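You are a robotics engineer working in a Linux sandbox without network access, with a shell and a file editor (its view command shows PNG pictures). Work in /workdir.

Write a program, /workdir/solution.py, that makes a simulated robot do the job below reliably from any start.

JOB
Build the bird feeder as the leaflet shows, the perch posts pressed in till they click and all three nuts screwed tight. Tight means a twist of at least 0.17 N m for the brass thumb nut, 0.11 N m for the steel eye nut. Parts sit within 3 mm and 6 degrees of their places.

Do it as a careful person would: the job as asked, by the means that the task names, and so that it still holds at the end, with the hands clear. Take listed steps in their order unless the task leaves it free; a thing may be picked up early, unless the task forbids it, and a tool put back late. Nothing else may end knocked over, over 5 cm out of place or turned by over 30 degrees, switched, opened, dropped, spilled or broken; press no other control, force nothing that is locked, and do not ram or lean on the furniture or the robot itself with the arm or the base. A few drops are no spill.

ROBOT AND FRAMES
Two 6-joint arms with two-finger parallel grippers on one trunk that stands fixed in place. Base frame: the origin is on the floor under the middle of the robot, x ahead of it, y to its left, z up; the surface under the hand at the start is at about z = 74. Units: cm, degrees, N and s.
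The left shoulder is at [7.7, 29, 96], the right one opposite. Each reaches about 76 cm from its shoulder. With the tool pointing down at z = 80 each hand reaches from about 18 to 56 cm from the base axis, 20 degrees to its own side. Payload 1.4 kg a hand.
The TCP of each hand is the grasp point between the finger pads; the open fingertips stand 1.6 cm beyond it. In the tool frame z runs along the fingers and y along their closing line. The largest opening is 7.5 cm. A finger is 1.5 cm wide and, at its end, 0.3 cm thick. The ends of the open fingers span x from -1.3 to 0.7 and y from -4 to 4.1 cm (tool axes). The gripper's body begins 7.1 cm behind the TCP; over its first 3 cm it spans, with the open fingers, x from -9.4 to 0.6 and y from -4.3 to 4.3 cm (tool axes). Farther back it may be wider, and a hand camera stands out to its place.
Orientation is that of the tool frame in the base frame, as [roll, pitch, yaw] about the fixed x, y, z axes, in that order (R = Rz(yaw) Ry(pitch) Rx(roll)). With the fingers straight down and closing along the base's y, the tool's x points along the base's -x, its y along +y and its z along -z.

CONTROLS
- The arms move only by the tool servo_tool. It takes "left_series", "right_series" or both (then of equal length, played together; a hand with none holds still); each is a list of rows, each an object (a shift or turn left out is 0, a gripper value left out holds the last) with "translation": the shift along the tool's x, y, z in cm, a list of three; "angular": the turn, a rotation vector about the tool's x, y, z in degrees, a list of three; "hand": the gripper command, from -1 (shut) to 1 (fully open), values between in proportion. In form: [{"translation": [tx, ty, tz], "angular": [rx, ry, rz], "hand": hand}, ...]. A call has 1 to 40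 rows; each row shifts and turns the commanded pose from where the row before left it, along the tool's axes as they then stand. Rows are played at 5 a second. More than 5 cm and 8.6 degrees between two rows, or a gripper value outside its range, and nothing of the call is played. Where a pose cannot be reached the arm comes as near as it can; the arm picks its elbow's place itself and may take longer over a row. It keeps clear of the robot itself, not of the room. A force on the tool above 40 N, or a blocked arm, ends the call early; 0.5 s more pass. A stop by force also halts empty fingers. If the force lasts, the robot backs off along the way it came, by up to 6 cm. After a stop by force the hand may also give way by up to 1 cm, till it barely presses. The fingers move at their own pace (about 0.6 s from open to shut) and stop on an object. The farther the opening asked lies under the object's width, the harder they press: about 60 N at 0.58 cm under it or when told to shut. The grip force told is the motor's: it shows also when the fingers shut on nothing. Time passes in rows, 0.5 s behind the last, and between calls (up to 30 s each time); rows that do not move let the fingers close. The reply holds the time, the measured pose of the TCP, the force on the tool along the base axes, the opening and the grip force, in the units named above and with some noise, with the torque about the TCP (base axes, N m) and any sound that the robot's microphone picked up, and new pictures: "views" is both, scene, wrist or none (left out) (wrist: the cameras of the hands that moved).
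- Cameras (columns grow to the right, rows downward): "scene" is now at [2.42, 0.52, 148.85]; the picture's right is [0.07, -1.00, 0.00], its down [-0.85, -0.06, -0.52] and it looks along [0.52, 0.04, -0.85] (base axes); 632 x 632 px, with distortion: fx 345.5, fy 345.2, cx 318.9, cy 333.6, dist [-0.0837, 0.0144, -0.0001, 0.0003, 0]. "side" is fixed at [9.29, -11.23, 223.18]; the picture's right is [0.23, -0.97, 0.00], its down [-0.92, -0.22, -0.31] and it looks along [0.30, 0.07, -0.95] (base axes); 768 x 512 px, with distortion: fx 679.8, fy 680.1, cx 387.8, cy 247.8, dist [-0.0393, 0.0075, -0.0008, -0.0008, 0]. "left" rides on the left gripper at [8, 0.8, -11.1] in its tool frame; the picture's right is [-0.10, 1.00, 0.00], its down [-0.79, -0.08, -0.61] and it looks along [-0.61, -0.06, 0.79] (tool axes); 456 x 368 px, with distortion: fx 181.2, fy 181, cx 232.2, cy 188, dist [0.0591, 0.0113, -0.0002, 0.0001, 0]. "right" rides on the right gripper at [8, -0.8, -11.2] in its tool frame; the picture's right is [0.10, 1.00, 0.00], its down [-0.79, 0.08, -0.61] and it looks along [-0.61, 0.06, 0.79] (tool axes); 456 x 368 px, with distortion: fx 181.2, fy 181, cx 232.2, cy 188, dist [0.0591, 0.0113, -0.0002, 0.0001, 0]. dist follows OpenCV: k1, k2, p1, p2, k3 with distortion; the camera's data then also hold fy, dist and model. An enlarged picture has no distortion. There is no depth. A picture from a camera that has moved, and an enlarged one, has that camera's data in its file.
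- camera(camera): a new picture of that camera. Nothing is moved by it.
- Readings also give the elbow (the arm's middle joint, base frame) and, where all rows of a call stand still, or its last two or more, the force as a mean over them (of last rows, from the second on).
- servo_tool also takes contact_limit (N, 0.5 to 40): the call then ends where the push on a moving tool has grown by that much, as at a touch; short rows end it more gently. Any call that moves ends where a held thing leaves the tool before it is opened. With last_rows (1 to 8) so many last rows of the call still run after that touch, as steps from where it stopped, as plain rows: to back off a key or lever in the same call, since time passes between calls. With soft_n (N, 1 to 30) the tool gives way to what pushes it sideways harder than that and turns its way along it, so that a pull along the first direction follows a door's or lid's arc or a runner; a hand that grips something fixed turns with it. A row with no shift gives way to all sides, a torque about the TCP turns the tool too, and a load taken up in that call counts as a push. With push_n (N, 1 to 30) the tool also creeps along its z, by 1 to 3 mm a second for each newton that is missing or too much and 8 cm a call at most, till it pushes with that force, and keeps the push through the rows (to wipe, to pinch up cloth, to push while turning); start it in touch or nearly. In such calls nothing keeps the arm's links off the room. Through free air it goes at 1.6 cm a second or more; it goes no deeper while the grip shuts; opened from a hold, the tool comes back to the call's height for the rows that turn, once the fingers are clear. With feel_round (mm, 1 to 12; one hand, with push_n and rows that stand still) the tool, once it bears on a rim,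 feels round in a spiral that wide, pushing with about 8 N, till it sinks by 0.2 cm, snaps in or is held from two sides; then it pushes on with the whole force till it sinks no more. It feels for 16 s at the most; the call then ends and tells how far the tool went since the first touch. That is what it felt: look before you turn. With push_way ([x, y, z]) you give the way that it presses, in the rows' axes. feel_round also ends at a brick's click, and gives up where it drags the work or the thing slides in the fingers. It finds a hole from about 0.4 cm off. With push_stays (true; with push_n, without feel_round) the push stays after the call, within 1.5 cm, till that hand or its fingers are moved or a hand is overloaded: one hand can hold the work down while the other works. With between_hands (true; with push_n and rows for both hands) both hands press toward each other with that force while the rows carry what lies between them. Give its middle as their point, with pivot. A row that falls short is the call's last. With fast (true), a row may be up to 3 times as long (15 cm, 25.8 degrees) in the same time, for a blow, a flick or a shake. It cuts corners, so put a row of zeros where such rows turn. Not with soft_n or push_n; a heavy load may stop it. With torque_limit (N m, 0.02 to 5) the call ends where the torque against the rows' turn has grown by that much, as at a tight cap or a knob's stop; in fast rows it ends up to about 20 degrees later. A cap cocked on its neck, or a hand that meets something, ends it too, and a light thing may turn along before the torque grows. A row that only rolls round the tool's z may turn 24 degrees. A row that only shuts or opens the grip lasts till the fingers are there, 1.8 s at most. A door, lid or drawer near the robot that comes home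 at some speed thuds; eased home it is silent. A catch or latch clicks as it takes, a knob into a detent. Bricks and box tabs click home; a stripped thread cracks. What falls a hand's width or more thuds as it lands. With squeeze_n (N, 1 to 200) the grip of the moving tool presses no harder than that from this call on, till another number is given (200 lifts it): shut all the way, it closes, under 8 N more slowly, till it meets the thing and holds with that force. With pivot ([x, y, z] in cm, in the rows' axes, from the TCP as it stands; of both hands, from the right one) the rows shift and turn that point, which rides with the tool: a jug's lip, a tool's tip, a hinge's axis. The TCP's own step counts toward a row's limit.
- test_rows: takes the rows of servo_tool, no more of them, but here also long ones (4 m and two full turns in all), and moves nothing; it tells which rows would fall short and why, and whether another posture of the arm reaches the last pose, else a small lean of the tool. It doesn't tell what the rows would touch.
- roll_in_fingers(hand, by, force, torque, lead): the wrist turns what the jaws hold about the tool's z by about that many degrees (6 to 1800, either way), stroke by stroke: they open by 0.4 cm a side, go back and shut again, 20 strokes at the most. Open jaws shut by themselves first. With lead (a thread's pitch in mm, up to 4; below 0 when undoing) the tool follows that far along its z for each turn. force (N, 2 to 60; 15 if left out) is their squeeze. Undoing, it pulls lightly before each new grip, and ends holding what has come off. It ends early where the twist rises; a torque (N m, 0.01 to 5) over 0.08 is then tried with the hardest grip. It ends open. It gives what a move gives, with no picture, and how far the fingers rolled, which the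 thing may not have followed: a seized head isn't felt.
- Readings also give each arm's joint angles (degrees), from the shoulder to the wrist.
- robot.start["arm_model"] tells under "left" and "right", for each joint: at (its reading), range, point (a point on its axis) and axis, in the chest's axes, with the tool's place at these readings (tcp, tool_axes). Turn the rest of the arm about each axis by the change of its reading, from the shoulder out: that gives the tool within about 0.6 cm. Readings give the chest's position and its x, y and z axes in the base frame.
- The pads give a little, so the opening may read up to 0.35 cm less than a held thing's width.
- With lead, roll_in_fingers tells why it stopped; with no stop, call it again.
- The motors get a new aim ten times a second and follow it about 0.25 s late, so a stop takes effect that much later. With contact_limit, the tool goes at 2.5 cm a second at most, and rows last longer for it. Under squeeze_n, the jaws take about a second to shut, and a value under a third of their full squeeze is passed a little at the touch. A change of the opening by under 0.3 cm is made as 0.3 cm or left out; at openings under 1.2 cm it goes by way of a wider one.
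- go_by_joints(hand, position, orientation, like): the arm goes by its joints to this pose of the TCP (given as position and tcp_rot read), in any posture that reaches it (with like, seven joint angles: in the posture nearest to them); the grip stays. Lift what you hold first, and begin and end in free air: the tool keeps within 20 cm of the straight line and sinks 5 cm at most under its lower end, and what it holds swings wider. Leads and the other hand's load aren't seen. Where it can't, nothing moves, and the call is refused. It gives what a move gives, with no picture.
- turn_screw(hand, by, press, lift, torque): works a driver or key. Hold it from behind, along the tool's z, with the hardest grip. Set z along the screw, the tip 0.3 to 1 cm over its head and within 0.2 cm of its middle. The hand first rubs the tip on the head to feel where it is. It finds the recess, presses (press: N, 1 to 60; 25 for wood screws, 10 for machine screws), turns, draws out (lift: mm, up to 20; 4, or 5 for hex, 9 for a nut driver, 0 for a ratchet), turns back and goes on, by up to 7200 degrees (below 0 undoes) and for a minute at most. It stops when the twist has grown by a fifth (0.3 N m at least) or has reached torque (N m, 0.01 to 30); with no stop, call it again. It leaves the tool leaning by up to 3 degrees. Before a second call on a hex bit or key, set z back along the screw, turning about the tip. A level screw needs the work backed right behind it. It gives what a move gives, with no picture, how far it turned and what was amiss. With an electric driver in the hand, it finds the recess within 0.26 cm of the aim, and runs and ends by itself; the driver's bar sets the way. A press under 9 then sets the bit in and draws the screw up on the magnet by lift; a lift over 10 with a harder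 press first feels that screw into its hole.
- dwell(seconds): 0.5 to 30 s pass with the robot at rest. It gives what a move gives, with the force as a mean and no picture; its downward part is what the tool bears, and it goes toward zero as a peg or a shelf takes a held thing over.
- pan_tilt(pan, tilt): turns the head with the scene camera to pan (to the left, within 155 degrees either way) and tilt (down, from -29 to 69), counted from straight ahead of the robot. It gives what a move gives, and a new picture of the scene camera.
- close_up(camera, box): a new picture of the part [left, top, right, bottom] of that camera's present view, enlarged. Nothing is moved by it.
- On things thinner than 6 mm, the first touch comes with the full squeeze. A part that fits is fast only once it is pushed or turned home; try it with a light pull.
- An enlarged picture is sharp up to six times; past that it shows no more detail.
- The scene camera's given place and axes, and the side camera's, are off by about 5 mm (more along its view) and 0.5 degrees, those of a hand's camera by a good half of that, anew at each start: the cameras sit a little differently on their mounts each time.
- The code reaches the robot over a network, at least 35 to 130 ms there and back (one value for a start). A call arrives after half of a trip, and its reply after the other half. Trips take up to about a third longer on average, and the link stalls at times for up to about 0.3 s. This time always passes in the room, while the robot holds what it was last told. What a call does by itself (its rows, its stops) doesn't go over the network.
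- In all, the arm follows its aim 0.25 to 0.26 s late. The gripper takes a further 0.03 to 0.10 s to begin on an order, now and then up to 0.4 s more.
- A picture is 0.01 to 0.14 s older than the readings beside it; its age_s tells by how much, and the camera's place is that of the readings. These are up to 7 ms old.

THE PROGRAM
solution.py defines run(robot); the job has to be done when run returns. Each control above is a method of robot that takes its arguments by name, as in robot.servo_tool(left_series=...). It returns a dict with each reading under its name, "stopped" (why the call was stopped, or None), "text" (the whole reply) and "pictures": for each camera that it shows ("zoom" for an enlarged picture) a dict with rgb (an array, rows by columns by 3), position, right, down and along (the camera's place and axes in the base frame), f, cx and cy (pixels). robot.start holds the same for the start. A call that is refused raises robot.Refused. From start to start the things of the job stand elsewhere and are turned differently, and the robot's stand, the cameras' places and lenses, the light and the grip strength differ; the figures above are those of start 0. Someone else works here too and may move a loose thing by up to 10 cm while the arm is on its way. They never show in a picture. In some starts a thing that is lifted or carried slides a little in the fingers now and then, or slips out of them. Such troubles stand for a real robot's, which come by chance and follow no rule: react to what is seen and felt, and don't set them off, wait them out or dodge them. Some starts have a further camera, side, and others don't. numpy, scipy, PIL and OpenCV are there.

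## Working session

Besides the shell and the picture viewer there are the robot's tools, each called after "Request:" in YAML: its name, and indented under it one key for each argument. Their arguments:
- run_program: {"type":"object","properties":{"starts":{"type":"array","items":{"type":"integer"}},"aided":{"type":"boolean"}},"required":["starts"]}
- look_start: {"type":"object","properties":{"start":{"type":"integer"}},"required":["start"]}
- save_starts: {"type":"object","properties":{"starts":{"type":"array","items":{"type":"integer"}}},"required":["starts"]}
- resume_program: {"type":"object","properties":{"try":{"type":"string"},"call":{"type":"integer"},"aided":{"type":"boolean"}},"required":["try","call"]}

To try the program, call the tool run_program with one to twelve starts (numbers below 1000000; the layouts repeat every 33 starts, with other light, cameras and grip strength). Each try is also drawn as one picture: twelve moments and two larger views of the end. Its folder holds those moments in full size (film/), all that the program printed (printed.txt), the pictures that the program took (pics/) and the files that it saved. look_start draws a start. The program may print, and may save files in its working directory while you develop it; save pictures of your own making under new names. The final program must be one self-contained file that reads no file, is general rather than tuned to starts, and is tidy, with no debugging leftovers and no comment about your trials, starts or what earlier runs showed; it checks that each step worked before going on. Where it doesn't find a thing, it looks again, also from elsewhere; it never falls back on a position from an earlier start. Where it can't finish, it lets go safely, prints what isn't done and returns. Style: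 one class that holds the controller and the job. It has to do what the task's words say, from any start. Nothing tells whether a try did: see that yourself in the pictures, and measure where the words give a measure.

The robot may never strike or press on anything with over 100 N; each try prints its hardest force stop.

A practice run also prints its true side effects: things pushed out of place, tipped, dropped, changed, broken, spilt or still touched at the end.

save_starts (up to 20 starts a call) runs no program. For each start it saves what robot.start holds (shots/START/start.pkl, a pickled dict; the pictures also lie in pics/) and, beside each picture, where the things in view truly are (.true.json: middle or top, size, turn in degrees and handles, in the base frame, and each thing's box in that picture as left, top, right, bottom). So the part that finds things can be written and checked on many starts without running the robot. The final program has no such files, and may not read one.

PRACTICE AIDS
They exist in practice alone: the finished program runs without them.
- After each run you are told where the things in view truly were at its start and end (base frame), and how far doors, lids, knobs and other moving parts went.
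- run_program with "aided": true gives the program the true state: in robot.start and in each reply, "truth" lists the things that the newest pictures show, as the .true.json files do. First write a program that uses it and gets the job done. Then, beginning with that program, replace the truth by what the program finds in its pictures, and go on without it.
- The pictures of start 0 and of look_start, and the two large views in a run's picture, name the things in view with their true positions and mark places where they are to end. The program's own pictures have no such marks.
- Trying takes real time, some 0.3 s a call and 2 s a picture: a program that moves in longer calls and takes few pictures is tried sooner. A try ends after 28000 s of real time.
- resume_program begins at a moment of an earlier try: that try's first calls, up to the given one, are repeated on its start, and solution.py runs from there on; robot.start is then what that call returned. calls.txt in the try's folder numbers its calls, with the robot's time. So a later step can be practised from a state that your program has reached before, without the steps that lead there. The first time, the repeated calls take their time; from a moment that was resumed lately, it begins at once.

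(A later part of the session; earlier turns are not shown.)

Request:
run_program:
  starts: [0,1,2,3,4,5,6,7,8,9,10,11]

```text
start 0: the program ran to its end; ended at 37 s after 43 calls; force stops 0; side effects: none; picture: runs/031_start0/film.png
truly, at the start (base frame, cm): feeder floor middle [53.6, 11.2, 82.5], turned 88.0 degrees; seed wedge middle [36.9, 13.7, 75.8], turned -75.0 degrees; steel seed pan middle [33.6, -0.6, 74.9], turned -66.0 degrees; blue water cup middle [46.2, -30.6, 75.5], turned 170.0 degrees; perch rail middle [38.7, 38.8, 74.5], turned -90.0 degrees; hopper end middle [56.6, -11.3, 80.8], turned -87.0 degrees; clear hopper pane middle [54.3, -22.0, 78.4], turned -87.0 degrees; steel seed pan middle [33.9, -17.5, 74.9], turned -84.0 degrees; blue water cup middle [42.0, -38.8, 75.5], turned -26.0 degrees; perch rail middle [43.1, 40.3, 74.5], turned -90.0 degrees; hopper end middle [57.6, -32.4, 80.8], turned 93.0 degrees; clear hopper pane middle [59.9, -21.7, 78.4], turned -87.0 degrees; green feeder roof middle [69.1, 41.5, 76.7], turned -179.0 degrees; hanger bar middle [33.7, 34.0, 74.8], turned -99.0 degrees; green perch post middle [42.5, -8.4, 76.7], turned -77.0 degrees; green perch post middle [67.5, 3.2, 74.8], turned -71.0 degrees
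truly, at the end (base frame, cm): feeder floor middle [53.6, 11.2, 82.5], turned 88.0 degrees; seed wedge middle [36.9, 13.7, 75.8], turned -75.0 degrees; steel seed pan middle [33.6, -0.6, 74.9], turned -66.0 degrees; blue water cup middle [46.2, -30.6, 75.5], turned 170.0 degrees; perch rail middle [38.7, 38.8, 74.5], turned -90.0 degrees; hopper end middle [56.6, -11.3, 80.8], turned -87.0 degrees; clear hopper pane middle [54.3, -22.0, 78.4], turned -87.0 degrees; steel seed pan middle [33.9, -17.5, 74.9], turned -84.0 degrees; blue water cup middle [42.0, -38.8, 75.5], turned -26.0 degrees; perch rail middle [43.1, 40.3, 74.5], turned -90.0 degrees; hopper end middle [57.6, -32.4, 80.8], turned 93.0 degrees; clear hopper pane middle [59.9, -21.7, 78.4], turned -87.0 degrees; green feeder roof middle [69.1, 41.5, 76.7], turned -179.0 degrees; hanger bar middle [33.7, 34.0, 74.8], turned -99.0 degrees; green perch post middle [42.5, -8.4, 76.7], turned -77.0 degrees; green perch post middle [67.5, 3.2, 74.8], turned -71.0 degrees

start 1: the program ran to its end; ended at 35 s after 45 calls; force stops 0; side effects: none; picture: runs/031_start1/film.png
truly, at the start (base frame, cm): feeder floor middle [37.6, 0.6, 82.5], turned -91.0 degrees; seed wedge middle [17.8, 12.9, 75.8], turned -93.0 degrees; steel seed pan middle [22.5, -10.3, 74.9], turned -100.0 degrees; blue water cup middle [30.8, -48.1, 75.5], turned 59.0 degrees; perch rail middle [29.7, 31.5, 74.5], turned -92.0 degrees; hopper end middle [47.1, -22.7, 80.8], turned -89.0 degrees; clear hopper pane middle [44.4, -33.3, 78.4], turned -89.0 degrees; steel seed pan middle [24.1, -24.0, 74.9], turned -71.0 degrees; blue water cup middle [27.8, -39.6, 75.5], turned 51.0 degrees; perch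 rail middle [38.3, 34.6, 74.5], turned -98.0 degrees; hopper end middle [47.4, -43.9, 80.8], turned 91.0 degrees; clear hopper pane middle [50.0, -33.3, 78.4], turned -89.0 degrees; green feeder roof middle [60.7, 27.7, 76.7], turned 68.0 degrees; hanger bar middle [24.1, 23.0, 74.8], turned -96.0 degrees; green perch post middle [56.0, -6.4, 74.8], turned 33.0 degrees; green perch post middle [19.1, -47.4, 74.8], turned 57.0 degrees
truly, at the end (base frame, cm): feeder floor middle [37.6, 0.6, 82.5], turned -91.0 degrees; seed wedge middle [17.8, 12.9, 75.8], turned -93.0 degrees; steel seed pan middle [22.5, -10.3, 74.9], turned -100.0 degrees; blue water cup middle [30.8, -48.1, 75.5], turned 59.0 degrees; perch rail middle [29.7, 31.5, 74.5], turned -92.0 degrees; hopper end middle [47.1, -22.7, 80.8], turned -89.0 degrees; clear hopper pane middle [44.4, -33.3, 78.4], turned -89.0 degrees; steel seed pan middle [24.1, -24.0, 74.9], turned -71.0 degrees; blue water cup middle [27.8, -39.6, 75.5], turned 51.0 degrees; perch rail middle [38.3, 34.6, 74.5], turned -98.0 degrees; hopper end middle [47.4, -43.9, 80.8], turned 91.0 degrees; clear hopper pane middle [50.0, -33.3, 78.4], turned -89.0 degrees; green feeder roof middle [60.7, 27.7, 76.7], turned 68.0 degrees; hanger bar middle [24.1, 23.0, 74.8], turned -96.0 degrees; green perch post middle [56.0, -6.4, 74.8], turned 33.0 degrees; green perch post middle [19.1, -47.4, 74.8], turned 57.0 degrees

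start 2: the program ran to its end; ended at 37 s after 43 calls; force stops 0; side effects: none; picture: runs/031_start2/film.png
truly, at the start (base frame, cm): feeder floor middle [42.8, 15.1, 82.5], turned -82.0 degrees; seed wedge middle [25.2, 23.4, 75.8], turned -68.0 degrees; steel seed pan middle [26.8, 8.8, 74.9], turned 94.0 degrees; blue water cup middle [38.7, -34.7, 75.5], turned -85.0 degrees; perch rail middle [34.7, 44.1, 74.5], turned -89.0 degrees; hopper end middle [52.7, -8.2, 80.8], turned -90.0 degrees; clear hopper pane middle [49.9, -18.8, 78.4], turned -90.0 degrees; steel seed pan middle [24.4, -11.7, 74.9], turned -92.0 degrees; blue water cup middle [28.8, -26.3, 75.5], turned -38.0 degrees; perch rail middle [40.0, 46.7, 74.5], turned -90.0 degrees; hopper end middle [52.7, -29.4, 80.8], turned 90.0 degrees; clear hopper pane middle [55.5, -18.8, 78.4], turned -90.0 degrees; green feeder roof middle [57.0, 47.6, 76.7], turned -174.0 degrees; hanger bar middle [27.7, 46.5, 74.8], turned -88.0 degrees; green perch post middle [60.3, -1.6, 74.8], turned -97.0 degrees; green perch post middle [35.9, -20.9, 74.8], turned 27.0 degrees
truly, at the end (base frame, cm): feeder floor middle [42.8, 15.1, 82.5], turned -82.0 degrees; seed wedge middle [25.2, 23.4, 75.8], turned -68.0 degrees; steel seed pan middle [26.8, 8.8, 74.9], turned 94.0 degrees; blue water cup middle [38.7, -34.7, 75.5], turned -85.0 degrees; perch rail middle [34.7, 44.1, 74.5], turned -89.0 degrees; hopper end middle [52.7, -8.2, 80.8], turned -90.0 degrees; clear hopper pane middle [49.9, -18.8, 78.4], turned -90.0 degrees; steel seed pan middle [24.4, -11.7, 74.9], turned -92.0 degrees; blue water cup middle [28.8, -26.3, 75.5], turned -38.0 degrees; perch rail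 middle [40.0, 46.7, 74.5], turned -90.0 degrees; hopper end middle [52.7, -29.4, 80.8], turned 90.0 degrees; clear hopper pane middle [55.5, -18.8, 78.4], turned -90.0 degrees; green feeder roof middle [57.0, 47.6, 76.7], turned -174.0 degrees; hanger bar middle [27.7, 46.5, 74.8], turned -88.0 degrees; green perch post middle [60.3, -1.6, 74.8], turned -97.0 degrees; green perch post middle [35.9, -20.9, 74.8], turned 27.0 degrees

start 3: the program ran to its end; ended at 35 s after 43 calls; force stops 0; side effects: none; picture: runs/031_start3/film.png
truly, at the start (base frame, cm): feeder floor middle [38.0, -2.0, 82.5], turned -90.0 degrees; seed wedge middle [22.9, 6.6, 75.8], turned -92.0 degrees; steel seed pan middle [20.8, -8.9, 74.9], turned -94.0 degrees; blue water cup middle [33.8, -44.0, 75.5], turned 1.0 degrees; perch rail middle [31.6, 34.5, 74.5], turned -90.0 degrees; hopper end middle [47.7, -23.2, 80.8], turned -90.0 degrees; clear hopper pane middle [44.9, -33.8, 78.4], turned -90.0 degrees; steel seed pan middle [20.4, -22.9, 74.9], turned -81.0 degrees; blue water cup middle [21.2, -36.3, 75.5], turned 123.0 degrees; perch rail middle [19.9, 28.1, 74.5], turned 89.0 degrees; hopper end middle [47.7, -44.4, 80.8], turned 90.0 degrees; clear hopper pane middle [50.5, -33.8, 78.4], turned -90.0 degrees; green feeder roof middle [44.7, 28.3, 76.7], turned -110.0 degrees; hanger bar middle [24.3, 32.7, 74.8], turned -94.0 degrees; green perch post middle [54.8, -12.0, 74.8], turned -178.0 degrees; green perch post middle [68.3, -26.3, 74.8], turned -52.0 degrees
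truly, at the end (base frame, cm): feeder floor middle [38.0, -2.0, 82.5], turned -90.0 degrees; seed wedge middle [22.9, 6.6, 75.8], turned -92.0 degrees; steel seed pan middle [20.8, -8.9, 74.9], turned -94.0 degrees; blue water cup middle [33.8, -44.0, 75.5], turned 1.0 degrees; perch rail middle [31.6, 34.5, 74.5], turned -90.0 degrees; hopper end middle [47.7, -23.2, 80.8], turned -90.0 degrees; clear hopper pane middle [44.9, -33.8, 78.4], turned -90.0 degrees; steel seed pan middle [20.4, -22.9, 74.9], turned -81.0 degrees; blue water cup middle [21.2, -36.3, 75.5], turned 123.0 degrees; perch rail middle [19.9, 28.1, 74.5], turned 89.0 degrees; hopper end middle [47.7, -44.4, 80.8], turned 90.0 degrees; clear hopper pane middle [50.5, -33.8, 78.4], turned -90.0 degrees; green feeder roof middle [44.7, 28.3, 76.7], turned -110.0 degrees; hanger bar middle [24.3, 32.7, 74.8], turned -94.0 degrees; green perch post middle [54.8, -12.0, 74.8], turned -178.0 degrees; green perch post middle [68.3, -26.3, 74.8], turned -52.0 degrees

start 4: the program ran to its end; ended at 38 s after 43 calls; force stops 0; side effects: none; picture: runs/031_start4/film.png
truly, at the start (base frame, cm): feeder floor middle [48.5, 5.5, 82.5], turned -90.0 degrees; seed wedge middle [32.7, 12.3, 75.8], turned -112.0 degrees; steel seed pan middle [33.1, -6.2, 74.9], turned -102.0 degrees; blue water cup middle [42.5, -37.5, 75.5], turned 143.0 degrees; perch rail middle [38.4, 35.1, 74.5], turned -82.0 degrees; hopper end middle [56.9, -15.9, 80.8], turned -88.0 degrees; clear hopper pane middle [54.4, -26.6, 78.4], turned -88.0 degrees; steel seed pan middle [33.8, -21.1, 74.9], turned -87.0 degrees; blue water cup middle [32.8, -32.0, 75.5], turned -36.0 degrees; perch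 rail middle [45.4, 33.7, 74.5], turned -91.0 degrees; hopper end middle [57.6, -37.1, 80.8], turned 92.0 degrees; clear hopper pane middle [60.0, -26.4, 78.4], turned -88.0 degrees; green feeder roof middle [60.0, 38.3, 76.7], turned 94.0 degrees; hanger bar middle [31.7, 35.4, 74.8], turned -87.0 degrees; green perch post middle [66.2, 5.4, 74.8], turned -134.0 degrees; green perch post middle [35.9, -41.9, 74.8], turned 98.0 degrees
truly, at the end (base frame, cm): feeder floor middle [48.5, 5.5, 82.5], turned -90.0 degrees; seed wedge middle [32.7, 12.3, 75.8], turned -112.0 degrees; steel seed pan middle [33.1, -6.2, 74.9], turned -102.0 degrees; blue water cup middle [42.5, -37.5, 75.5], turned 143.0 degrees; perch rail middle [38.4, 35.1, 74.5], turned -82.0 degrees; hopper end middle [56.9, -15.9, 80.8], turned -88.0 degrees; clear hopper pane middle [54.4, -26.6, 78.4], turned -88.0 degrees; steel seed pan middle [33.8, -21.1, 74.9], turned -87.0 degrees; blue water cup middle [32.8, -32.0, 75.5], turned -36.0 degrees; perch rail middle [45.4, 33.7, 74.5], turned -91.0 degrees; hopper end middle [57.6, -37.1, 80.8], turned 92.0 degrees; clear hopper pane middle [60.0, -26.4, 78.4], turned -88.0 degrees; green feeder roof middle [60.0, 38.3, 76.7], turned 94.0 degrees; hanger bar middle [31.7, 35.4, 74.8], turned -87.0 degrees; green perch post middle [66.2, 5.4, 74.8], turned -134.0 degrees; green perch post middle [35.9, -41.9, 74.8], turned 98.0 degrees

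start 5: the program ran to its end; ended at 35 s after 43 calls; force stops 0; side effects: none; picture: runs/031_start5/film.png
truly, at the start (base frame, cm): feeder floor middle [47.5, 5.5, 82.5], turned -94.0 degrees; seed wedge middle [32.3, 11.3, 75.8], turned -92.0 degrees; steel seed pan middle [31.8, -4.8, 74.9], turned -78.0 degrees; blue water cup middle [34.6, -15.7, 75.5], turned -123.0 degrees; perch rail middle [39.1, 35.9, 74.5], turned -86.0 degrees; hopper end middle [57.7, -18.2, 80.8], turned -90.0 degrees; clear hopper pane middle [54.9, -28.8, 78.4], turned -90.0 degrees; steel seed pan middle [40.1, -46.6, 74.9], turned -176.0 degrees; blue water cup middle [33.5, -25.7, 75.5], turned -39.0 degrees; perch rail middle [48.1, 39.1, 74.5], turned -86.0 degrees; hopper end middle [57.7, -39.4, 80.8], turned 90.0 degrees; clear hopper pane middle [60.5, -28.8, 78.4], turned -90.0 degrees; green feeder roof middle [59.9, 44.0, 76.7], turned 85.0 degrees; hanger bar middle [32.0, 29.9, 74.8], turned -83.0 degrees; green perch post middle [41.0, -26.3, 74.8], turned -9.0 degrees; green perch post middle [67.3, -11.3, 74.8], turned -8.0 degrees
truly, at the end (base frame, cm): feeder floor middle [47.5, 5.5, 82.5], turned -94.0 degrees; seed wedge middle [32.3, 11.3, 75.8], turned -92.0 degrees; steel seed pan middle [31.8, -4.8, 74.9], turned -78.0 degrees; blue water cup middle [34.6, -15.7, 75.5], turned -123.0 degrees; perch rail middle [39.1, 35.9, 74.5], turned -86.0 degrees; hopper end middle [57.7, -18.2, 80.8], turned -90.0 degrees; clear hopper pane middle [54.9, -28.8, 78.4], turned -90.0 degrees; steel seed pan middle [40.1, -46.6, 74.9], turned -176.0 degrees; blue water cup middle [33.5, -25.7, 75.5], turned -39.0 degrees; perch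 rail middle [48.1, 39.1, 74.5], turned -86.0 degrees; hopper end middle [57.7, -39.4, 80.8], turned 90.0 degrees; clear hopper pane middle [60.5, -28.8, 78.4], turned -90.0 degrees; green feeder roof middle [59.9, 44.0, 76.7], turned 85.0 degrees; hanger bar middle [32.0, 29.9, 74.8], turned -83.0 degrees; green perch post middle [41.0, -26.3, 74.8], turned -9.0 degrees; green perch post middle [67.3, -11.3, 74.8], turned -8.0 degrees

start 6: the program ran to its end; ended at 39 s after 43 calls; force stops 0; side effects: none; picture: runs/031_start6/film.png
truly, at the start (base frame, cm): feeder floor middle [53.0, 3.0, 82.5], turned -90.0 degrees; seed wedge middle [38.7, 15.2, 75.8], turned -76.0 degrees; steel seed pan middle [37.1, -5.8, 74.9], turned -90.0 degrees; blue water cup middle [37.2, -42.9, 75.5], turned 157.0 degrees; perch rail middle [43.7, 34.8, 74.5], turned 88.0 degrees; hopper end middle [64.8, -18.3, 80.8], turned -88.0 degrees; clear hopper pane middle [62.4, -29.0, 78.4], turned -88.0 degrees; steel seed pan middle [34.5, -23.1, 74.9], turned -92.0 degrees; blue water cup middle [44.4, -31.3, 75.5], turned 157.0 degrees; perch rail middle [54.8, 31.9, 74.5], turned -83.0 degrees; hopper end middle [65.6, -39.5, 80.8], turned 92.0 degrees; clear hopper pane middle [68.0, -28.8, 78.4], turned -88.0 degrees; green feeder roof middle [71.7, 40.8, 76.7], turned -20.0 degrees; hanger bar middle [36.6, 41.5, 74.8], turned 100.0 degrees; green perch post middle [45.1, -16.5, 74.8], turned 32.0 degrees; green perch post middle [56.0, -49.1, 74.8], turned 111.0 degrees
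truly, at the end (base frame, cm): feeder floor middle [53.0, 3.0, 82.5], turned -90.0 degrees; seed wedge middle [38.7, 15.2, 75.8], turned -76.0 degrees; steel seed pan middle [37.1, -5.8, 74.9], turned -90.0 degrees; blue water cup middle [37.2, -42.9, 75.5], turned 157.0 degrees; perch rail middle [43.7, 34.8, 74.5], turned 88.0 degrees; hopper end middle [64.8, -18.3, 80.8], turned -88.0 degrees; clear hopper pane middle [62.4, -29.0, 78.4], turned -88.0 degrees; steel seed pan middle [34.5, -23.1, 74.9], turned -92.0 degrees; blue water cup middle [44.4, -31.3, 75.5], turned 157.0 degrees; perch rail middle [54.8, 31.9, 74.5], turned -83.0 degrees; hopper end middle [65.6, -39.5, 80.8], turned 92.0 degrees; clear hopper pane middle [68.0, -28.8, 78.4], turned -88.0 degrees; green feeder roof middle [71.7, 40.8, 76.7], turned -20.0 degrees; hanger bar middle [36.6, 41.5, 74.8], turned 100.0 degrees; green perch post middle [45.1, -16.5, 74.8], turned 32.0 degrees; green perch post middle [56.0, -49.1, 74.8], turned 111.0 degrees

start 7: the program ran to its end; ended at 33 s after 42 calls; force stops 0; side effects: none; picture: runs/031_start7/film.png
truly, at the start (base frame, cm): feeder floor middle [37.4, 5.7, 82.5], turned -92.0 degrees; seed wedge middle [20.6, 12.2, 75.8], turned 81.0 degrees; steel seed pan middle [21.5, -1.7, 74.9], turned -97.0 degrees; blue water cup middle [19.8, -38.2, 75.5], turned 131.0 degrees; perch rail middle [29.6, 39.7, 74.5], turned -89.0 degrees; hopper end middle [47.4, -16.9, 80.8], turned -89.0 degrees; clear hopper pane middle [44.8, -27.6, 78.4], turned -89.0 degrees; steel seed pan middle [29.7, -21.6, 74.9], turned -77.0 degrees; blue water cup middle [28.0, -37.2, 75.5], turned -80.0 degrees; perch rail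 middle [33.8, 37.4, 74.5], turned -87.0 degrees; hopper end middle [47.8, -38.1, 80.8], turned 91.0 degrees; clear hopper pane middle [50.4, -27.5, 78.4], turned -89.0 degrees; green feeder roof middle [51.9, 38.2, 76.7], turned 167.0 degrees; hanger bar middle [19.9, 34.7, 74.8], turned -80.0 degrees; green perch post middle [50.3, 4.7, 74.8], turned -137.0 degrees; green perch post middle [57.5, -46.3, 74.8], turned 18.0 degrees
truly, at the end (base frame, cm): feeder floor middle [37.4, 5.7, 82.5], turned -92.0 degrees; seed wedge middle [20.6, 12.2, 75.8], turned 81.0 degrees; steel seed pan middle [21.5, -1.7, 74.9], turned -97.0 degrees; blue water cup middle [19.8, -38.2, 75.5], turned 131.0 degrees; perch rail middle [29.6, 39.7, 74.5], turned -89.0 degrees; hopper end middle [47.4, -16.9, 80.8], turned -89.0 degrees; clear hopper pane middle [44.8, -27.6, 78.4], turned -89.0 degrees; steel seed pan middle [29.7, -21.6, 74.9], turned -77.0 degrees; blue water cup middle [28.0, -37.2, 75.5], turned -80.0 degrees; perch rail middle [33.8, 37.4, 74.5], turned -87.0 degrees; hopper end middle [47.8, -38.1, 80.8], turned 91.0 degrees; clear hopper pane middle [50.4, -27.5, 78.4], turned -89.0 degrees; green feeder roof middle [51.9, 38.2, 76.7], turned 167.0 degrees; hanger bar middle [19.9, 34.7, 74.8], turned -80.0 degrees; green perch post middle [50.3, 4.7, 74.8], turned -137.0 degrees; green perch post middle [57.5, -46.3, 74.8], turned 18.0 degrees

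start 8: the program ran to its end; ended at 36 s after 43 calls; force stops 0; side effects: none; picture: runs/031_start8/film.png
truly, at the start (base frame, cm): feeder floor middle [42.5, 3.3, 82.5], turned -92.0 degrees; seed wedge middle [28.0, 10.3, 75.8], turned -86.0 degrees; steel seed pan middle [28.4, -21.2, 74.9], turned -83.0 degrees; blue water cup middle [62.6, -37.9, 75.5], turned -53.0 degrees; perch rail middle [33.9, 35.2, 74.5], turned -88.0 degrees; hopper end middle [51.8, -17.8, 80.8], turned -91.0 degrees; clear hopper pane middle [48.9, -28.4, 78.4], turned -91.0 degrees; steel seed pan middle [47.9, -48.7, 74.9], turned -139.0 degrees; blue water cup middle [35.8, -30.5, 75.5], turned 6.0 degrees; perch rail middle [38.7, 34.5, 74.5], turned -90.0 degrees; hopper end middle [51.5, -39.0, 80.8], turned 89.0 degrees; clear hopper pane middle [54.5, -28.5, 78.4], turned -91.0 degrees; green feeder roof middle [53.0, 30.3, 76.7], turned -171.0 degrees; hanger bar middle [26.4, 31.6, 74.8], turned -103.0 degrees; green perch post middle [29.8, -36.0, 74.8], turned 13.0 degrees; green perch post middle [28.0, -1.5, 74.8], turned 91.0 degrees
truly, at the end (base frame, cm): feeder floor middle [42.5, 3.3, 82.5], turned -92.0 degrees; seed wedge middle [28.0, 10.3, 75.8], turned -86.0 degrees; steel seed pan middle [28.4, -21.2, 74.9], turned -83.0 degrees; blue water cup middle [62.6, -37.9, 75.5], turned -53.0 degrees; perch rail middle [33.9, 35.2, 74.5], turned -88.0 degrees; hopper end middle [51.8, -17.8, 80.8], turned -91.0 degrees; clear hopper pane middle [48.9, -28.4, 78.4], turned -91.0 degrees; steel seed pan middle [47.9, -48.7, 74.9], turned -139.0 degrees; blue water cup middle [35.8, -30.5, 75.5], turned 6.0 degrees; perch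 rail middle [38.7, 34.5, 74.5], turned -90.0 degrees; hopper end middle [51.5, -39.0, 80.8], turned 89.0 degrees; clear hopper pane middle [54.5, -28.5, 78.4], turned -91.0 degrees; green feeder roof middle [53.0, 30.3, 76.7], turned -171.0 degrees; hanger bar middle [26.4, 31.6, 74.8], turned -103.0 degrees; green perch post middle [29.8, -36.0, 74.8], turned 13.0 degrees; green perch post middle [28.0, -1.5, 74.8], turned 91.0 degrees

start 9: the program ran to its end; ended at 38 s after 43 calls; force stops 0; side effects: none; picture: runs/031_start9/film.png
truly, at the start (base frame, cm): feeder floor middle [48.6, 10.4, 82.5], turned -89.0 degrees; seed wedge middle [32.8, 15.2, 75.8], turned 101.0 degrees; steel seed pan middle [32.0, -1.6, 74.9], turned 97.0 degrees; blue water cup middle [31.6, -27.4, 75.5], turned -45.0 degrees; perch rail middle [29.0, 41.9, 74.5], turned 86.0 degrees; hopper end middle [56.4, -10.8, 80.8], turned -89.0 degrees; clear hopper pane middle [53.8, -21.4, 78.4], turned -89.0 degrees; steel seed pan middle [30.1, -15.3, 74.9], turned -91.0 degrees; blue water cup middle [35.7, -43.1, 75.5], turned -118.0 degrees; perch rail middle [46.2, 40.1, 74.5], turned -81.0 degrees; hopper end middle [56.9, -32.0, 80.8], turned 91.0 degrees; clear hopper pane middle [59.4, -21.3, 78.4], turned -89.0 degrees; green feeder roof middle [64.4, 45.0, 76.7], turned -4.0 degrees; hanger bar middle [34.5, 47.4, 74.8], turned -95.0 degrees; green perch post middle [66.0, -8.4, 74.8], turned 177.0 degrees; green perch post middle [36.6, -18.3, 74.8], turned 65.0 degrees
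truly, at the end (base frame, cm): feeder floor middle [48.6, 10.4, 82.5], turned -89.0 degrees; seed wedge middle [32.8, 15.2, 75.8], turned 101.0 degrees; steel seed pan middle [32.0, -1.6, 74.9], turned 97.0 degrees; blue water cup middle [31.6, -27.4, 75.5], turned -45.0 degrees; perch rail middle [29.0, 41.9, 74.5], turned 86.0 degrees; hopper end middle [56.4, -10.8, 80.8], turned -89.0 degrees; clear hopper pane middle [53.8, -21.4, 78.4], turned -89.0 degrees; steel seed pan middle [30.1, -15.3, 74.9], turned -91.0 degrees; blue water cup middle [35.7, -43.1, 75.5], turned -118.0 degrees; perch rail middle [46.2, 40.1, 74.5], turned -81.0 degrees; hopper end middle [56.9, -32.0, 80.8], turned 91.0 degrees; clear hopper pane middle [59.4, -21.3, 78.4], turned -89.0 degrees; green feeder roof middle [64.4, 45.0, 76.7], turned -4.0 degrees; hanger bar middle [34.5, 47.4, 74.8], turned -95.0 degrees; green perch post middle [66.0, -8.4, 74.8], turned 177.0 degrees; green perch post middle [36.6, -18.3, 74.8], turned 65.0 degrees

start 10: the program ran to its end; ended at 35 s after 43 calls; force stops 0; side effects: none; picture: runs/031_start10/film.png
truly, at the start (base frame, cm): feeder floor middle [42.4, 1.5, 82.5], turned -94.0 degrees; seed wedge middle [25.8, 10.8, 75.8], turned 83.0 degrees; steel seed pan middle [23.5, -3.4, 74.9], turned -100.0 degrees; blue water cup middle [37.9, -51.8, 75.5], turned 124.0 degrees; perch rail middle [30.2, 39.1, 74.5], turned -89.0 degrees; hopper end middle [47.6, -17.9, 80.8], turned -93.0 degrees; clear hopper pane middle [44.2, -28.3, 78.4], turned -93.0 degrees; steel seed pan middle [27.2, -19.1, 74.9], turned -82.0 degrees; blue water cup middle [28.6, -33.0, 75.5], turned -75.0 degrees; perch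 rail middle [34.0, 35.3, 74.5], turned -89.0 degrees; hopper end middle [46.3, -39.1, 80.8], turned 87.0 degrees; clear hopper pane middle [49.7, -28.7, 78.4], turned -93.0 degrees; green feeder roof middle [49.6, 40.3, 76.7], turned 160.0 degrees; hanger bar middle [24.0, 34.8, 74.8], turned -97.0 degrees; green perch post middle [36.4, -36.3, 74.8], turned 90.0 degrees; green perch post middle [20.1, -34.7, 74.8], turned -177.0 degrees
truly, at the end (base frame, cm): feeder floor middle [42.4, 1.5, 82.5], turned -94.0 degrees; seed wedge middle [25.8, 10.8, 75.8], turned 83.0 degrees; steel seed pan middle [23.5, -3.4, 74.9], turned -100.0 degrees; blue water cup middle [37.9, -51.8, 75.5], turned 124.0 degrees; perch rail middle [30.2, 39.1, 74.5], turned -89.0 degrees; hopper end middle [47.6, -17.9, 80.8], turned -93.0 degrees; clear hopper pane middle [44.2, -28.3, 78.4], turned -93.0 degrees; steel seed pan middle [27.2, -19.1, 74.9], turned -82.0 degrees; blue water cup middle [28.6, -33.0, 75.5], turned -75.0 degrees; perch rail middle [34.0, 35.3, 74.5], turned -89.0 degrees; hopper end middle [46.3, -39.1, 80.8], turned 87.0 degrees; clear hopper pane middle [49.7, -28.7, 78.4], turned -93.0 degrees; green feeder roof middle [49.6, 40.3, 76.7], turned 160.0 degrees; hanger bar middle [24.0, 34.8, 74.8], turned -97.0 degrees; green perch post middle [36.4, -36.3, 74.8], turned 90.0 degrees; green perch post middle [20.1, -34.7, 74.8], turned -177.0 degrees

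start 11: the program ran to its end; ended at 37 s after 45 calls; force stops 0; side effects: none; picture: runs/031_start11/film.png
truly, at the start (base frame, cm): feeder floor middle [43.9, -1.1, 82.5], turned -94.0 degrees; seed wedge middle [27.4, 14.7, 75.8], turned 86.0 degrees; steel seed pan middle [28.1, -8.6, 74.9], turned -94.0 degrees; blue water cup middle [33.1, -35.7, 75.5], turned -2.0 degrees; perch rail middle [33.5, 29.5, 74.5], turned -90.0 degrees; hopper end middle [54.2, -22.3, 80.8], turned -87.0 degrees; clear hopper pane middle [51.9, -33.0, 78.4], turned -87.0 degrees; steel seed pan middle [27.1, -24.0, 74.9], turned 52.0 degrees; blue water cup middle [31.3, -43.4, 75.5], turned 160.0 degrees; perch rail middle [47.8, 25.4, 74.5], turned -22.0 degrees; hopper end middle [55.3, -43.5, 80.8], turned 93.0 degrees; clear hopper pane middle [57.5, -32.8, 78.4], turned -87.0 degrees; green feeder roof middle [44.0, 45.0, 76.7], turned -92.0 degrees; hanger bar middle [27.7, 36.1, 74.8], turned -105.0 degrees; green perch post middle [46.2, -53.7, 74.8], turned 43.0 degrees; green perch post middle [43.9, -47.8, 74.8], turned 141.0 degrees
truly, at the end (base frame, cm): feeder floor middle [43.9, -1.1, 82.5], turned -94.0 degrees; seed wedge middle [27.4, 14.7, 75.8], turned 86.0 degrees; steel seed pan middle [28.1, -8.6, 74.9], turned -94.0 degrees; blue water cup middle [33.1, -35.7, 75.5], turned -2.0 degrees; perch rail middle [33.5, 29.5, 74.5], turned -90.0 degrees; hopper end middle [54.2, -22.3, 80.8], turned -87.0 degrees; clear hopper pane middle [51.9, -33.0, 78.4], turned -87.0 degrees; steel seed pan middle [27.1, -24.0, 74.9], turned 52.0 degrees; blue water cup middle [31.3, -43.4, 75.5], turned 160.0 degrees; perch rail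 middle [47.8, 25.4, 74.5], turned -22.0 degrees; hopper end middle [55.3, -43.5, 80.8], turned 93.0 degrees; clear hopper pane middle [57.5, -32.8, 78.4], turned -87.0 degrees; green feeder roof middle [44.0, 45.0, 76.7], turned -92.0 degrees; hanger bar middle [27.7, 36.1, 74.8], turned -105.0 degrees; green perch post middle [46.2, -53.7, 74.8], turned 43.0 degrees; green perch post middle [43.9, -47.8, 74.8], turned 141.0 degrees
```

Request:
run_program:
  starts: [12,13,14,15,16,17,18,19]

```text
start 12: the program ran to its end; ended at 33 s after 42 calls; force stops 0; side effects: none; picture: runs/032_start12/film.png
truly, at the start (base frame, cm): feeder floor middle [66.7, 10.4, 82.5], turned 92.0 degrees; seed wedge middle [47.4, 22.5, 75.8], turned -8.0 degrees; steel seed pan middle [46.0, 7.5, 74.9], turned 7.0 degrees; blue water cup middle [41.0, -28.1, 75.5], turned 178.0 degrees; perch rail middle [49.1, 38.3, 74.5], turned -97.0 degrees; hopper end middle [68.6, -11.2, 80.8], turned -89.0 degrees; clear hopper pane middle [66.0, -21.8, 78.4], turned -89.0 degrees; steel seed pan middle [47.2, -15.6, 74.9], turned 80.0 degrees; blue water cup middle [55.4, -36.4, 75.5], turned -92.0 degrees; perch rail middle [53.7, 39.5, 74.5], turned -90.0 degrees; hopper end middle [69.0, -32.3, 80.8], turned 91.0 degrees; clear hopper pane middle [71.6, -21.7, 78.4], turned -89.0 degrees; green feeder roof middle [64.4, 47.2, 76.7], turned 89.0 degrees; hanger bar middle [42.2, 40.2, 74.8], turned -101.0 degrees; green perch post middle [79.0, -38.6, 74.8], turned 162.0 degrees; green perch post middle [48.2, -6.2, 74.8], turned -178.0 degrees
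truly, at the end (base frame, cm): feeder floor middle [66.7, 10.4, 82.5], turned 92.0 degrees; seed wedge middle [47.4, 22.5, 75.8], turned -8.0 degrees; steel seed pan middle [46.0, 7.5, 74.9], turned 7.0 degrees; blue water cup middle [41.0, -28.1, 75.5], turned 178.0 degrees; perch rail middle [49.1, 38.3, 74.5], turned -97.0 degrees; hopper end middle [68.6, -11.2, 80.8], turned -89.0 degrees; clear hopper pane middle [66.0, -21.8, 78.4], turned -89.0 degrees; steel seed pan middle [47.2, -15.6, 74.9], turned 80.0 degrees; blue water cup middle [55.4, -36.4, 75.5], turned -92.0 degrees; perch rail middle [53.7, 39.5, 74.5], turned -90.0 degrees; hopper end middle [69.0, -32.3, 80.8], turned 91.0 degrees; clear hopper pane middle [71.6, -21.7, 78.4], turned -89.0 degrees; green feeder roof middle [64.4, 47.2, 76.7], turned 89.0 degrees; hanger bar middle [42.2, 40.2, 74.8], turned -101.0 degrees; green perch post middle [79.0, -38.6, 74.8], turned 162.0 degrees; green perch post middle [48.2, -6.2, 74.8], turned -178.0 degrees

start 13: the program ran to its end; ended at 34 s after 42 calls; force stops 0; side effects: none; picture: runs/032_start13/film.png
truly, at the start (base frame, cm): feeder floor middle [47.0, -0.3, 82.5], turned -99.0 degrees; seed wedge middle [26.9, 8.9, 75.8], turned 10.0 degrees; steel seed pan middle [29.8, -7.6, 74.9], turned -87.0 degrees; blue water cup middle [67.7, -40.9, 75.5], turned -136.0 degrees; perch rail middle [32.1, 29.9, 74.5], turned -87.0 degrees; hopper end middle [53.2, -21.4, 80.8], turned -89.0 degrees; clear hopper pane middle [50.6, -32.1, 78.4], turned -89.0 degrees; steel seed pan middle [30.6, -23.7, 74.9], turned -164.0 degrees; blue water cup middle [22.4, -43.1, 75.5], turned -142.0 degrees; perch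 rail middle [45.6, 33.7, 74.5], turned -100.0 degrees; hopper end middle [53.6, -42.6, 80.8], turned 91.0 degrees; clear hopper pane middle [56.2, -32.0, 78.4], turned -89.0 degrees; green feeder roof middle [67.0, 36.4, 76.7], turned 151.0 degrees; hanger bar middle [25.9, 23.6, 74.8], turned 101.0 degrees; green perch post middle [29.3, -47.0, 74.8], turned 123.0 degrees; green perch post middle [22.3, -32.2, 74.8], turned 59.0 degrees
truly, at the end (base frame, cm): feeder floor middle [47.0, -0.3, 82.5], turned -99.0 degrees; seed wedge middle [26.9, 8.9, 75.8], turned 10.0 degrees; steel seed pan middle [29.8, -7.6, 74.9], turned -87.0 degrees; blue water cup middle [67.7, -40.9, 75.5], turned -136.0 degrees; perch rail middle [32.1, 29.9, 74.5], turned -87.0 degrees; hopper end middle [53.2, -21.4, 80.8], turned -89.0 degrees; clear hopper pane middle [50.6, -32.1, 78.4], turned -89.0 degrees; steel seed pan middle [30.6, -23.7, 74.9], turned -164.0 degrees; blue water cup middle [22.4, -43.1, 75.5], turned -142.0 degrees; perch rail middle [45.6, 33.7, 74.5], turned -100.0 degrees; hopper end middle [53.6, -42.6, 80.8], turned 91.0 degrees; clear hopper pane middle [56.2, -32.0, 78.4], turned -89.0 degrees; green feeder roof middle [67.0, 36.4, 76.7], turned 151.0 degrees; hanger bar middle [25.9, 23.6, 74.8], turned 101.0 degrees; green perch post middle [29.3, -47.0, 74.8], turned 123.0 degrees; green perch post middle [22.3, -32.2, 74.8], turned 59.0 degrees

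start 14: the program ran to its end; ended at 35 s after 43 calls; force stops 0; side effects: none; picture: runs/032_start14/film.png
truly, at the start (base frame, cm): feeder floor middle [49.3, 1.9, 82.5], turned -88.0 degrees; seed wedge middle [33.5, 9.5, 75.8], turned 92.0 degrees; steel seed pan middle [32.7, -5.1, 74.9], turned -94.0 degrees; blue water cup middle [50.3, -46.5, 75.5], turned 4.0 degrees; perch rail middle [38.0, 30.7, 74.5], turned -80.0 degrees; hopper end middle [59.4, -18.4, 80.8], turned -94.0 degrees; clear hopper pane middle [55.8, -28.7, 78.4], turned -94.0 degrees; steel seed pan middle [39.5, -24.1, 74.9], turned -95.0 degrees; blue water cup middle [38.8, -45.3, 75.5], turned -5.0 degrees; perch rail middle [44.2, 34.6, 74.5], turned -94.0 degrees; hopper end middle [57.7, -39.5, 80.8], turned 86.0 degrees; clear hopper pane middle [61.3, -29.2, 78.4], turned -94.0 degrees; green feeder roof middle [60.5, 37.7, 76.7], turned -12.0 degrees; hanger bar middle [30.3, 39.1, 74.8], turned -87.0 degrees; green perch post middle [32.3, -43.1, 74.8], turned -156.0 degrees; green perch post middle [66.8, 0.0, 74.8], turned 173.0 degrees
truly, at the end (base frame, cm): feeder floor middle [49.3, 1.9, 82.5], turned -88.0 degrees; seed wedge middle [33.5, 9.5, 75.8], turned 92.0 degrees; steel seed pan middle [32.7, -5.1, 74.9], turned -94.0 degrees; blue water cup middle [50.3, -46.5, 75.5], turned 4.0 degrees; perch rail middle [38.0, 30.7, 74.5], turned -80.0 degrees; hopper end middle [59.4, -18.4, 80.8], turned -94.0 degrees; clear hopper pane middle [55.8, -28.7, 78.4], turned -94.0 degrees; steel seed pan middle [39.5, -24.1, 74.9], turned -95.0 degrees; blue water cup middle [38.8, -45.3, 75.5], turned -5.0 degrees; perch rail middle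 [44.2, 34.6, 74.5], turned -94.0 degrees; hopper end middle [57.7, -39.5, 80.8], turned 86.0 degrees; clear hopper pane middle [61.3, -29.2, 78.4], turned -94.0 degrees; green feeder roof middle [60.5, 37.7, 76.7], turned -12.0 degrees; hanger bar middle [30.3, 39.1, 74.8], turned -87.0 degrees; green perch post middle [32.3, -43.1, 74.8], turned -156.0 degrees; green perch post middle [66.8, 0.0, 74.8], turned 173.0 degrees

start 15: the program ran to its end; ended at 36 s after 43 calls; force stops 0; side effects: none; picture: runs/032_start15/film.png
truly, at the start (base frame, cm): feeder floor middle [50.4, 4.2, 82.5], turned -88.0 degrees; seed wedge middle [32.3, 15.2, 75.8], turned 53.0 degrees; steel seed pan middle [31.3, -5.2, 74.9], turned 81.0 degrees; blue water cup middle [43.3, -50.9, 75.5], turned 104.0 degrees; perch rail middle [38.5, 34.5, 74.5], turned -90.0 degrees; hopper end middle [57.0, -18.6, 80.8], turned -92.0 degrees; clear hopper pane middle [53.9, -29.1, 78.4], turned -92.0 degrees; steel seed pan middle [38.3, -19.6, 74.9], turned 94.0 degrees; blue water cup middle [30.1, -32.9, 75.5], turned -168.0 degrees; perch rail middle [45.7, 37.8, 74.5], turned 90.0 degrees; hopper end middle [56.4, -39.8, 80.8], turned 88.0 degrees; clear hopper pane middle [59.5, -29.3, 78.4], turned -92.0 degrees; green feeder roof middle [60.4, 39.9, 76.7], turned 175.0 degrees; hanger bar middle [32.5, 35.8, 74.8], turned -79.0 degrees; green perch post middle [72.8, -29.6, 74.8], turned -109.0 degrees; green perch post middle [40.7, -45.4, 74.8], turned -1.0 degrees
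truly, at the end (base frame, cm): feeder floor middle [50.4, 4.2, 82.5], turned -88.0 degrees; seed wedge middle [32.3, 15.2, 75.8], turned 53.0 degrees; steel seed pan middle [31.3, -5.2, 74.9], turned 81.0 degrees; blue water cup middle [43.3, -50.9, 75.5], turned 104.0 degrees; perch rail middle [38.5, 34.5, 74.5], turned -90.0 degrees; hopper end middle [57.0, -18.6, 80.8], turned -92.0 degrees; clear hopper pane middle [53.9, -29.1, 78.4], turned -92.0 degrees; steel seed pan middle [38.3, -19.6, 74.9], turned 94.0 degrees; blue water cup middle [30.1, -32.9, 75.5], turned -168.0 degrees; perch rail middle [45.7, 37.8, 74.5], turned 90.0 degrees; hopper end middle [56.4, -39.8, 80.8], turned 88.0 degrees; clear hopper pane middle [59.5, -29.3, 78.4], turned -92.0 degrees; green feeder roof middle [60.4, 39.9, 76.7], turned 175.0 degrees; hanger bar middle [32.5, 35.8, 74.8], turned -79.0 degrees; green perch post middle [72.8, -29.6, 74.8], turned -109.0 degrees; green perch post middle [40.7, -45.4, 74.8], turned -1.0 degrees

start 16: the program ran to its end; ended at 35 s after 43 calls; force stops 0; side effects: none; picture: runs/032_start16/film.png
truly, at the start (base frame, cm): feeder floor middle [45.7, 2.9, 82.5], turned 177.0 degrees; seed wedge middle [26.7, 22.0, 75.8], turned 103.0 degrees; steel seed pan middle [50.3, 22.6, 74.9], turned -19.0 degrees; blue water cup middle [30.6, -44.6, 75.5], turned -120.0 degrees; perch rail middle [33.5, 39.5, 74.5], turned -90.0 degrees; hopper end middle [52.7, -13.2, 80.8], turned -90.0 degrees; clear hopper pane middle [49.9, -23.8, 78.4], turned -90.0 degrees; steel seed pan middle [25.9, -15.3, 74.9], turned 100.0 degrees; blue water cup middle [57.9, -40.7, 75.5], turned -90.0 degrees; perch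 rail middle [38.8, 38.4, 74.5], turned -93.0 degrees; hopper end middle [52.7, -34.4, 80.8], turned 90.0 degrees; clear hopper pane middle [55.5, -23.8, 78.4], turned -90.0 degrees; green feeder roof middle [51.6, 42.2, 76.7], turned -77.0 degrees; hanger bar middle [27.3, 42.9, 74.8], turned -72.0 degrees; green perch post middle [27.7, -28.2, 74.8], turned 7.0 degrees; green perch post middle [25.9, 6.8, 74.8], turned 87.0 degrees
truly, at the end (base frame, cm): feeder floor middle [45.7, 2.9, 82.5], turned 177.0 degrees; seed wedge middle [26.7, 22.0, 75.8], turned 103.0 degrees; steel seed pan middle [50.3, 22.6, 74.9], turned -19.0 degrees; blue water cup middle [30.6, -44.6, 75.5], turned -120.0 degrees; perch rail middle [33.5, 39.5, 74.5], turned -90.0 degrees; hopper end middle [52.7, -13.2, 80.8], turned -90.0 degrees; clear hopper pane middle [49.9, -23.8, 78.4], turned -90.0 degrees; steel seed pan middle [25.9, -15.3, 74.9], turned 100.0 degrees; blue water cup middle [57.9, -40.7, 75.5], turned -90.0 degrees; perch rail middle [38.8, 38.4, 74.5], turned -93.0 degrees; hopper end middle [52.7, -34.4, 80.8], turned 90.0 degrees; clear hopper pane middle [55.5, -23.8, 78.4], turned -90.0 degrees; green feeder roof middle [51.6, 42.2, 76.7], turned -77.0 degrees; hanger bar middle [27.3, 42.9, 74.8], turned -72.0 degrees; green perch post middle [27.7, -28.2, 74.8], turned 7.0 degrees; green perch post middle [25.9, 6.8, 74.8], turned 87.0 degrees

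start 17: the program ran to its end; ended at 34 s after 43 calls; force stops 0; side effects: none; picture: runs/032_start17/film.png
truly, at the start (base frame, cm): feeder floor middle [46.8, 0.0, 82.5], turned 9.0 degrees; seed wedge middle [24.4, 6.0, 75.8], turned -92.0 degrees; steel seed pan middle [27.3, -10.5, 74.9], turned -90.0 degrees; blue water cup middle [33.7, -35.7, 75.5], turned -175.0 degrees; perch rail middle [32.1, 30.5, 74.5], turned -91.0 degrees; hopper end middle [53.2, -25.1, 80.8], turned -91.0 degrees; clear hopper pane middle [50.1, -35.7, 78.4], turned -91.0 degrees; steel seed pan middle [28.0, -24.3, 74.9], turned 91.0 degrees; blue water cup middle [37.5, -43.3, 75.5], turned -9.0 degrees; perch rail middle [37.2, 32.2, 74.5], turned -92.0 degrees; hopper end middle [52.7, -46.3, 80.8], turned 89.0 degrees; clear hopper pane middle [55.7, -35.8, 78.4], turned -91.0 degrees; green feeder roof middle [51.2, 33.1, 76.7], turned -72.0 degrees; hanger bar middle [26.1, 23.7, 74.8], turned -90.0 degrees; green perch post middle [21.8, -5.5, 74.8], turned 30.0 degrees; green perch post middle [69.2, -38.8, 74.8], turned -135.0 degrees
truly, at the end (base frame, cm): feeder floor middle [46.8, 0.0, 82.5], turned 9.0 degrees; seed wedge middle [24.4, 6.0, 75.8], turned -92.0 degrees; steel seed pan middle [27.3, -10.5, 74.9], turned -90.0 degrees; blue water cup middle [33.7, -35.7, 75.5], turned -175.0 degrees; perch rail middle [32.1, 30.5, 74.5], turned -91.0 degrees; hopper end middle [53.2, -25.1, 80.8], turned -91.0 degrees; clear hopper pane middle [50.1, -35.7, 78.4], turned -91.0 degrees; steel seed pan middle [28.0, -24.3, 74.9], turned 91.0 degrees; blue water cup middle [37.5, -43.3, 75.5], turned -9.0 degrees; perch rail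 middle [37.2, 32.2, 74.5], turned -92.0 degrees; hopper end middle [52.7, -46.3, 80.8], turned 89.0 degrees; clear hopper pane middle [55.7, -35.8, 78.4], turned -91.0 degrees; green feeder roof middle [51.2, 33.1, 76.7], turned -72.0 degrees; hanger bar middle [26.1, 23.7, 74.8], turned -90.0 degrees; green perch post middle [21.8, -5.5, 74.8], turned 30.0 degrees; green perch post middle [69.2, -38.8, 74.8], turned -135.0 degrees

start 18: the program ran to its end; ended at 38 s after 42 calls; force stops 0; side effects: none; picture: runs/032_start18/film.png
truly, at the start (base frame, cm): feeder floor middle [43.0, -2.0, 82.5], turned -90.0 degrees; seed wedge middle [27.3, 5.8, 75.8], turned -91.0 degrees; steel seed pan middle [25.9, -11.4, 74.9], turned 115.0 degrees; blue water cup middle [33.7, -36.4, 75.5], turned 120.0 degrees; perch rail middle [36.0, 32.2, 74.5], turned -98.0 degrees; hopper end middle [53.1, -22.4, 80.8], turned -87.0 degrees; clear hopper pane middle [50.8, -33.2, 78.4], turned -87.0 degrees; steel seed pan middle [27.3, -25.5, 74.9], turned -90.0 degrees; blue water cup middle [30.8, -49.7, 75.5], turned -62.0 degrees; perch rail middle [55.0, 20.3, 74.5], turned -172.0 degrees; hopper end middle [54.0, -43.6, 80.8], turned 93.0 degrees; clear hopper pane middle [56.4, -32.9, 78.4], turned -87.0 degrees; green feeder roof middle [51.7, 38.0, 76.7], turned 113.0 degrees; hanger bar middle [28.0, 31.6, 74.8], turned -83.0 degrees; green perch post middle [22.6, -33.8, 74.8], turned -100.0 degrees; green perch post middle [33.9, -23.9, 74.8], turned -61.0 degrees
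truly, at the end (base frame, cm): feeder floor middle [43.0, -2.0, 82.5], turned -90.0 degrees; seed wedge middle [27.3, 5.8, 75.8], turned -91.0 degrees; steel seed pan middle [25.9, -11.4, 74.9], turned 115.0 degrees; blue water cup middle [33.7, -36.4, 75.5], turned 120.0 degrees; perch rail middle [36.0, 32.2, 74.5], turned -98.0 degrees; hopper end middle [53.1, -22.4, 80.8], turned -87.0 degrees; clear hopper pane middle [50.8, -33.2, 78.4], turned -87.0 degrees; steel seed pan middle [27.3, -25.5, 74.9], turned -90.0 degrees; blue water cup middle [30.8, -49.7, 75.5], turned -62.0 degrees; perch rail middle [55.0, 20.3, 74.5], turned -172.0 degrees; hopper end middle [54.0, -43.6, 80.8], turned 93.0 degrees; clear hopper pane middle [56.4, -32.9, 78.4], turned -87.0 degrees; green feeder roof middle [51.7, 38.0, 76.7], turned 113.0 degrees; hanger bar middle [28.0, 31.6, 74.8], turned -83.0 degrees; green perch post middle [22.6, -33.8, 74.8], turned -100.0 degrees; green perch post middle [33.9, -23.9, 74.8], turned -61.0 degrees

start 19: the program ran to its end; ended at 36 s after 43 calls; force stops 0; side effects: none; picture: runs/032_start19/film.png
truly, at the start (base frame, cm): feeder floor middle [49.2, 4.0, 82.5], turned -88.0 degrees; seed wedge middle [32.0, 13.0, 75.8], turned 119.0 degrees; steel seed pan middle [33.1, -1.0, 74.9], turned 116.0 degrees; blue water cup middle [54.4, -50.5, 75.5], turned 68.0 degrees; perch rail middle [37.5, 33.2, 74.5], turned -79.0 degrees; hopper end middle [56.1, -19.4, 80.8], turned -89.0 degrees; clear hopper pane middle [53.4, -30.0, 78.4], turned -89.0 degrees; steel seed pan middle [28.5, -26.1, 74.9], turned 85.0 degrees; blue water cup middle [41.3, -25.8, 75.5], turned -90.0 degrees; perch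 rail middle [43.2, 34.7, 74.5], turned -90.0 degrees; hopper end middle [56.3, -40.6, 80.8], turned 91.0 degrees; clear hopper pane middle [59.0, -30.0, 78.4], turned -89.0 degrees; green feeder roof middle [59.6, 40.0, 76.7], turned -46.0 degrees; hanger bar middle [29.5, 38.1, 74.8], turned -74.0 degrees; green perch post middle [67.5, -27.0, 74.8], turned 128.0 degrees; green perch post middle [63.5, -6.1, 74.8], turned 158.0 degrees
truly, at the end (base frame, cm): feeder floor middle [49.2, 4.0, 82.5], turned -88.0 degrees; seed wedge middle [32.0, 13.0, 75.8], turned 119.0 degrees; steel seed pan middle [33.1, -1.0, 74.9], turned 116.0 degrees; blue water cup middle [54.4, -50.5, 75.5], turned 68.0 degrees; perch rail middle [37.5, 33.2, 74.5], turned -79.0 degrees; hopper end middle [56.1, -19.4, 80.8], turned -89.0 degrees; clear hopper pane middle [53.4, -30.0, 78.4], turned -89.0 degrees; steel seed pan middle [28.5, -26.1, 74.9], turned 85.0 degrees; blue water cup middle [41.3, -25.8, 75.5], turned -90.0 degrees; perch rail middle [43.2, 34.7, 74.5], turned -90.0 degrees; hopper end middle [56.3, -40.6, 80.8], turned 91.0 degrees; clear hopper pane middle [59.0, -30.0, 78.4], turned -89.0 degrees; green feeder roof middle [59.6, 40.0, 76.7], turned -46.0 degrees; hanger bar middle [29.5, 38.1, 74.8], turned -74.0 degrees; green perch post middle [67.5, -27.0, 74.8], turned 128.0 degrees; green perch post middle [63.5, -6.1, 74.8], turned 158.0 degrees
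```

```bash
cd /workdir && for s in $(seq 0 19); do d=$(ls -d runs/03[12]_start$s); echo $s $(grep -h "missing" $d/out.txt | head -1) $(grep -h SNAP $d/out.txt | cut -c1-60) $(grep -c SETBACK $d/out.txt); done
```

```text
0 missing [] SNAP 43 ('learn_hands', ()) t=37 wall 90 cpu 12 {'servo_tool 0
1 missing ['wedge'] SNAP 45 ('learn_hands', ()) t=35 wall 101 cpu 11 {'servo_too 0
2 missing [] SNAP 43 ('learn_hands', ()) t=37 wall 91 cpu 11 {'servo_tool 0
3 missing ['post 4', 'pan 2'] SNAP 43 ('learn_hands', ()) t=35 wall 88 cpu 11 {'servo_tool 0
4 missing [] SNAP 43 ('learn_hands', ()) t=38 wall 89 cpu 11 {'servo_tool 0
5 missing [] SNAP 43 ('learn_hands', ()) t=35 wall 103 cpu 12 {'servo_too 0
6 missing [] SNAP 43 ('learn_hands', ()) t=38 wall 103 cpu 11 {'servo_too 0
7 missing ['post 4'] SNAP 42 ('learn_hands', ()) t=33 wall 93 cpu 10 {'servo_tool 0
8 missing [] SNAP 43 ('learn_hands', ()) t=36 wall 104 cpu 12 {'servo_too 0
9 missing [] SNAP 43 ('learn_hands', ()) t=38 wall 104 cpu 11 {'servo_too 0
10 missing [] SNAP 43 ('learn_hands', ()) t=35 wall 88 cpu 11 {'servo_tool 0
11 missing ['pan 2'] SNAP 45 ('learn_hands', ()) t=37 wall 105 cpu 12 {'servo_too 0
12 missing ['post 4'] SNAP 42 ('learn_hands', ()) t=34 wall 77 cpu 10 {'servo_tool 0
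13 missing ['post 4'] SNAP 42 ('learn_hands', ()) t=34 wall 72 cpu 10 {'servo_tool 0
14 missing [] SNAP 43 ('learn_hands', ()) t=35 wall 73 cpu 10 {'servo_tool 0
15 missing [] SNAP 43 ('learn_hands', ()) t=36 wall 76 cpu 11 {'servo_tool 0
16 missing ['cup 2'] SNAP 43 ('learn_hands', ()) t=35 wall 78 cpu 10 {'servo_tool 0
17 missing [] SNAP 43 ('learn_hands', ()) t=34 wall 81 cpu 10 {'servo_tool 0
18 missing ['thumb 2'] SNAP 42 ('learn_hands', ()) t=38 wall 77 cpu 10 {'servo_tool 0
19 missing [] SNAP 43 ('learn_hands', ()) t=36 wall 81 cpu 11 {'servo_tool 0
```

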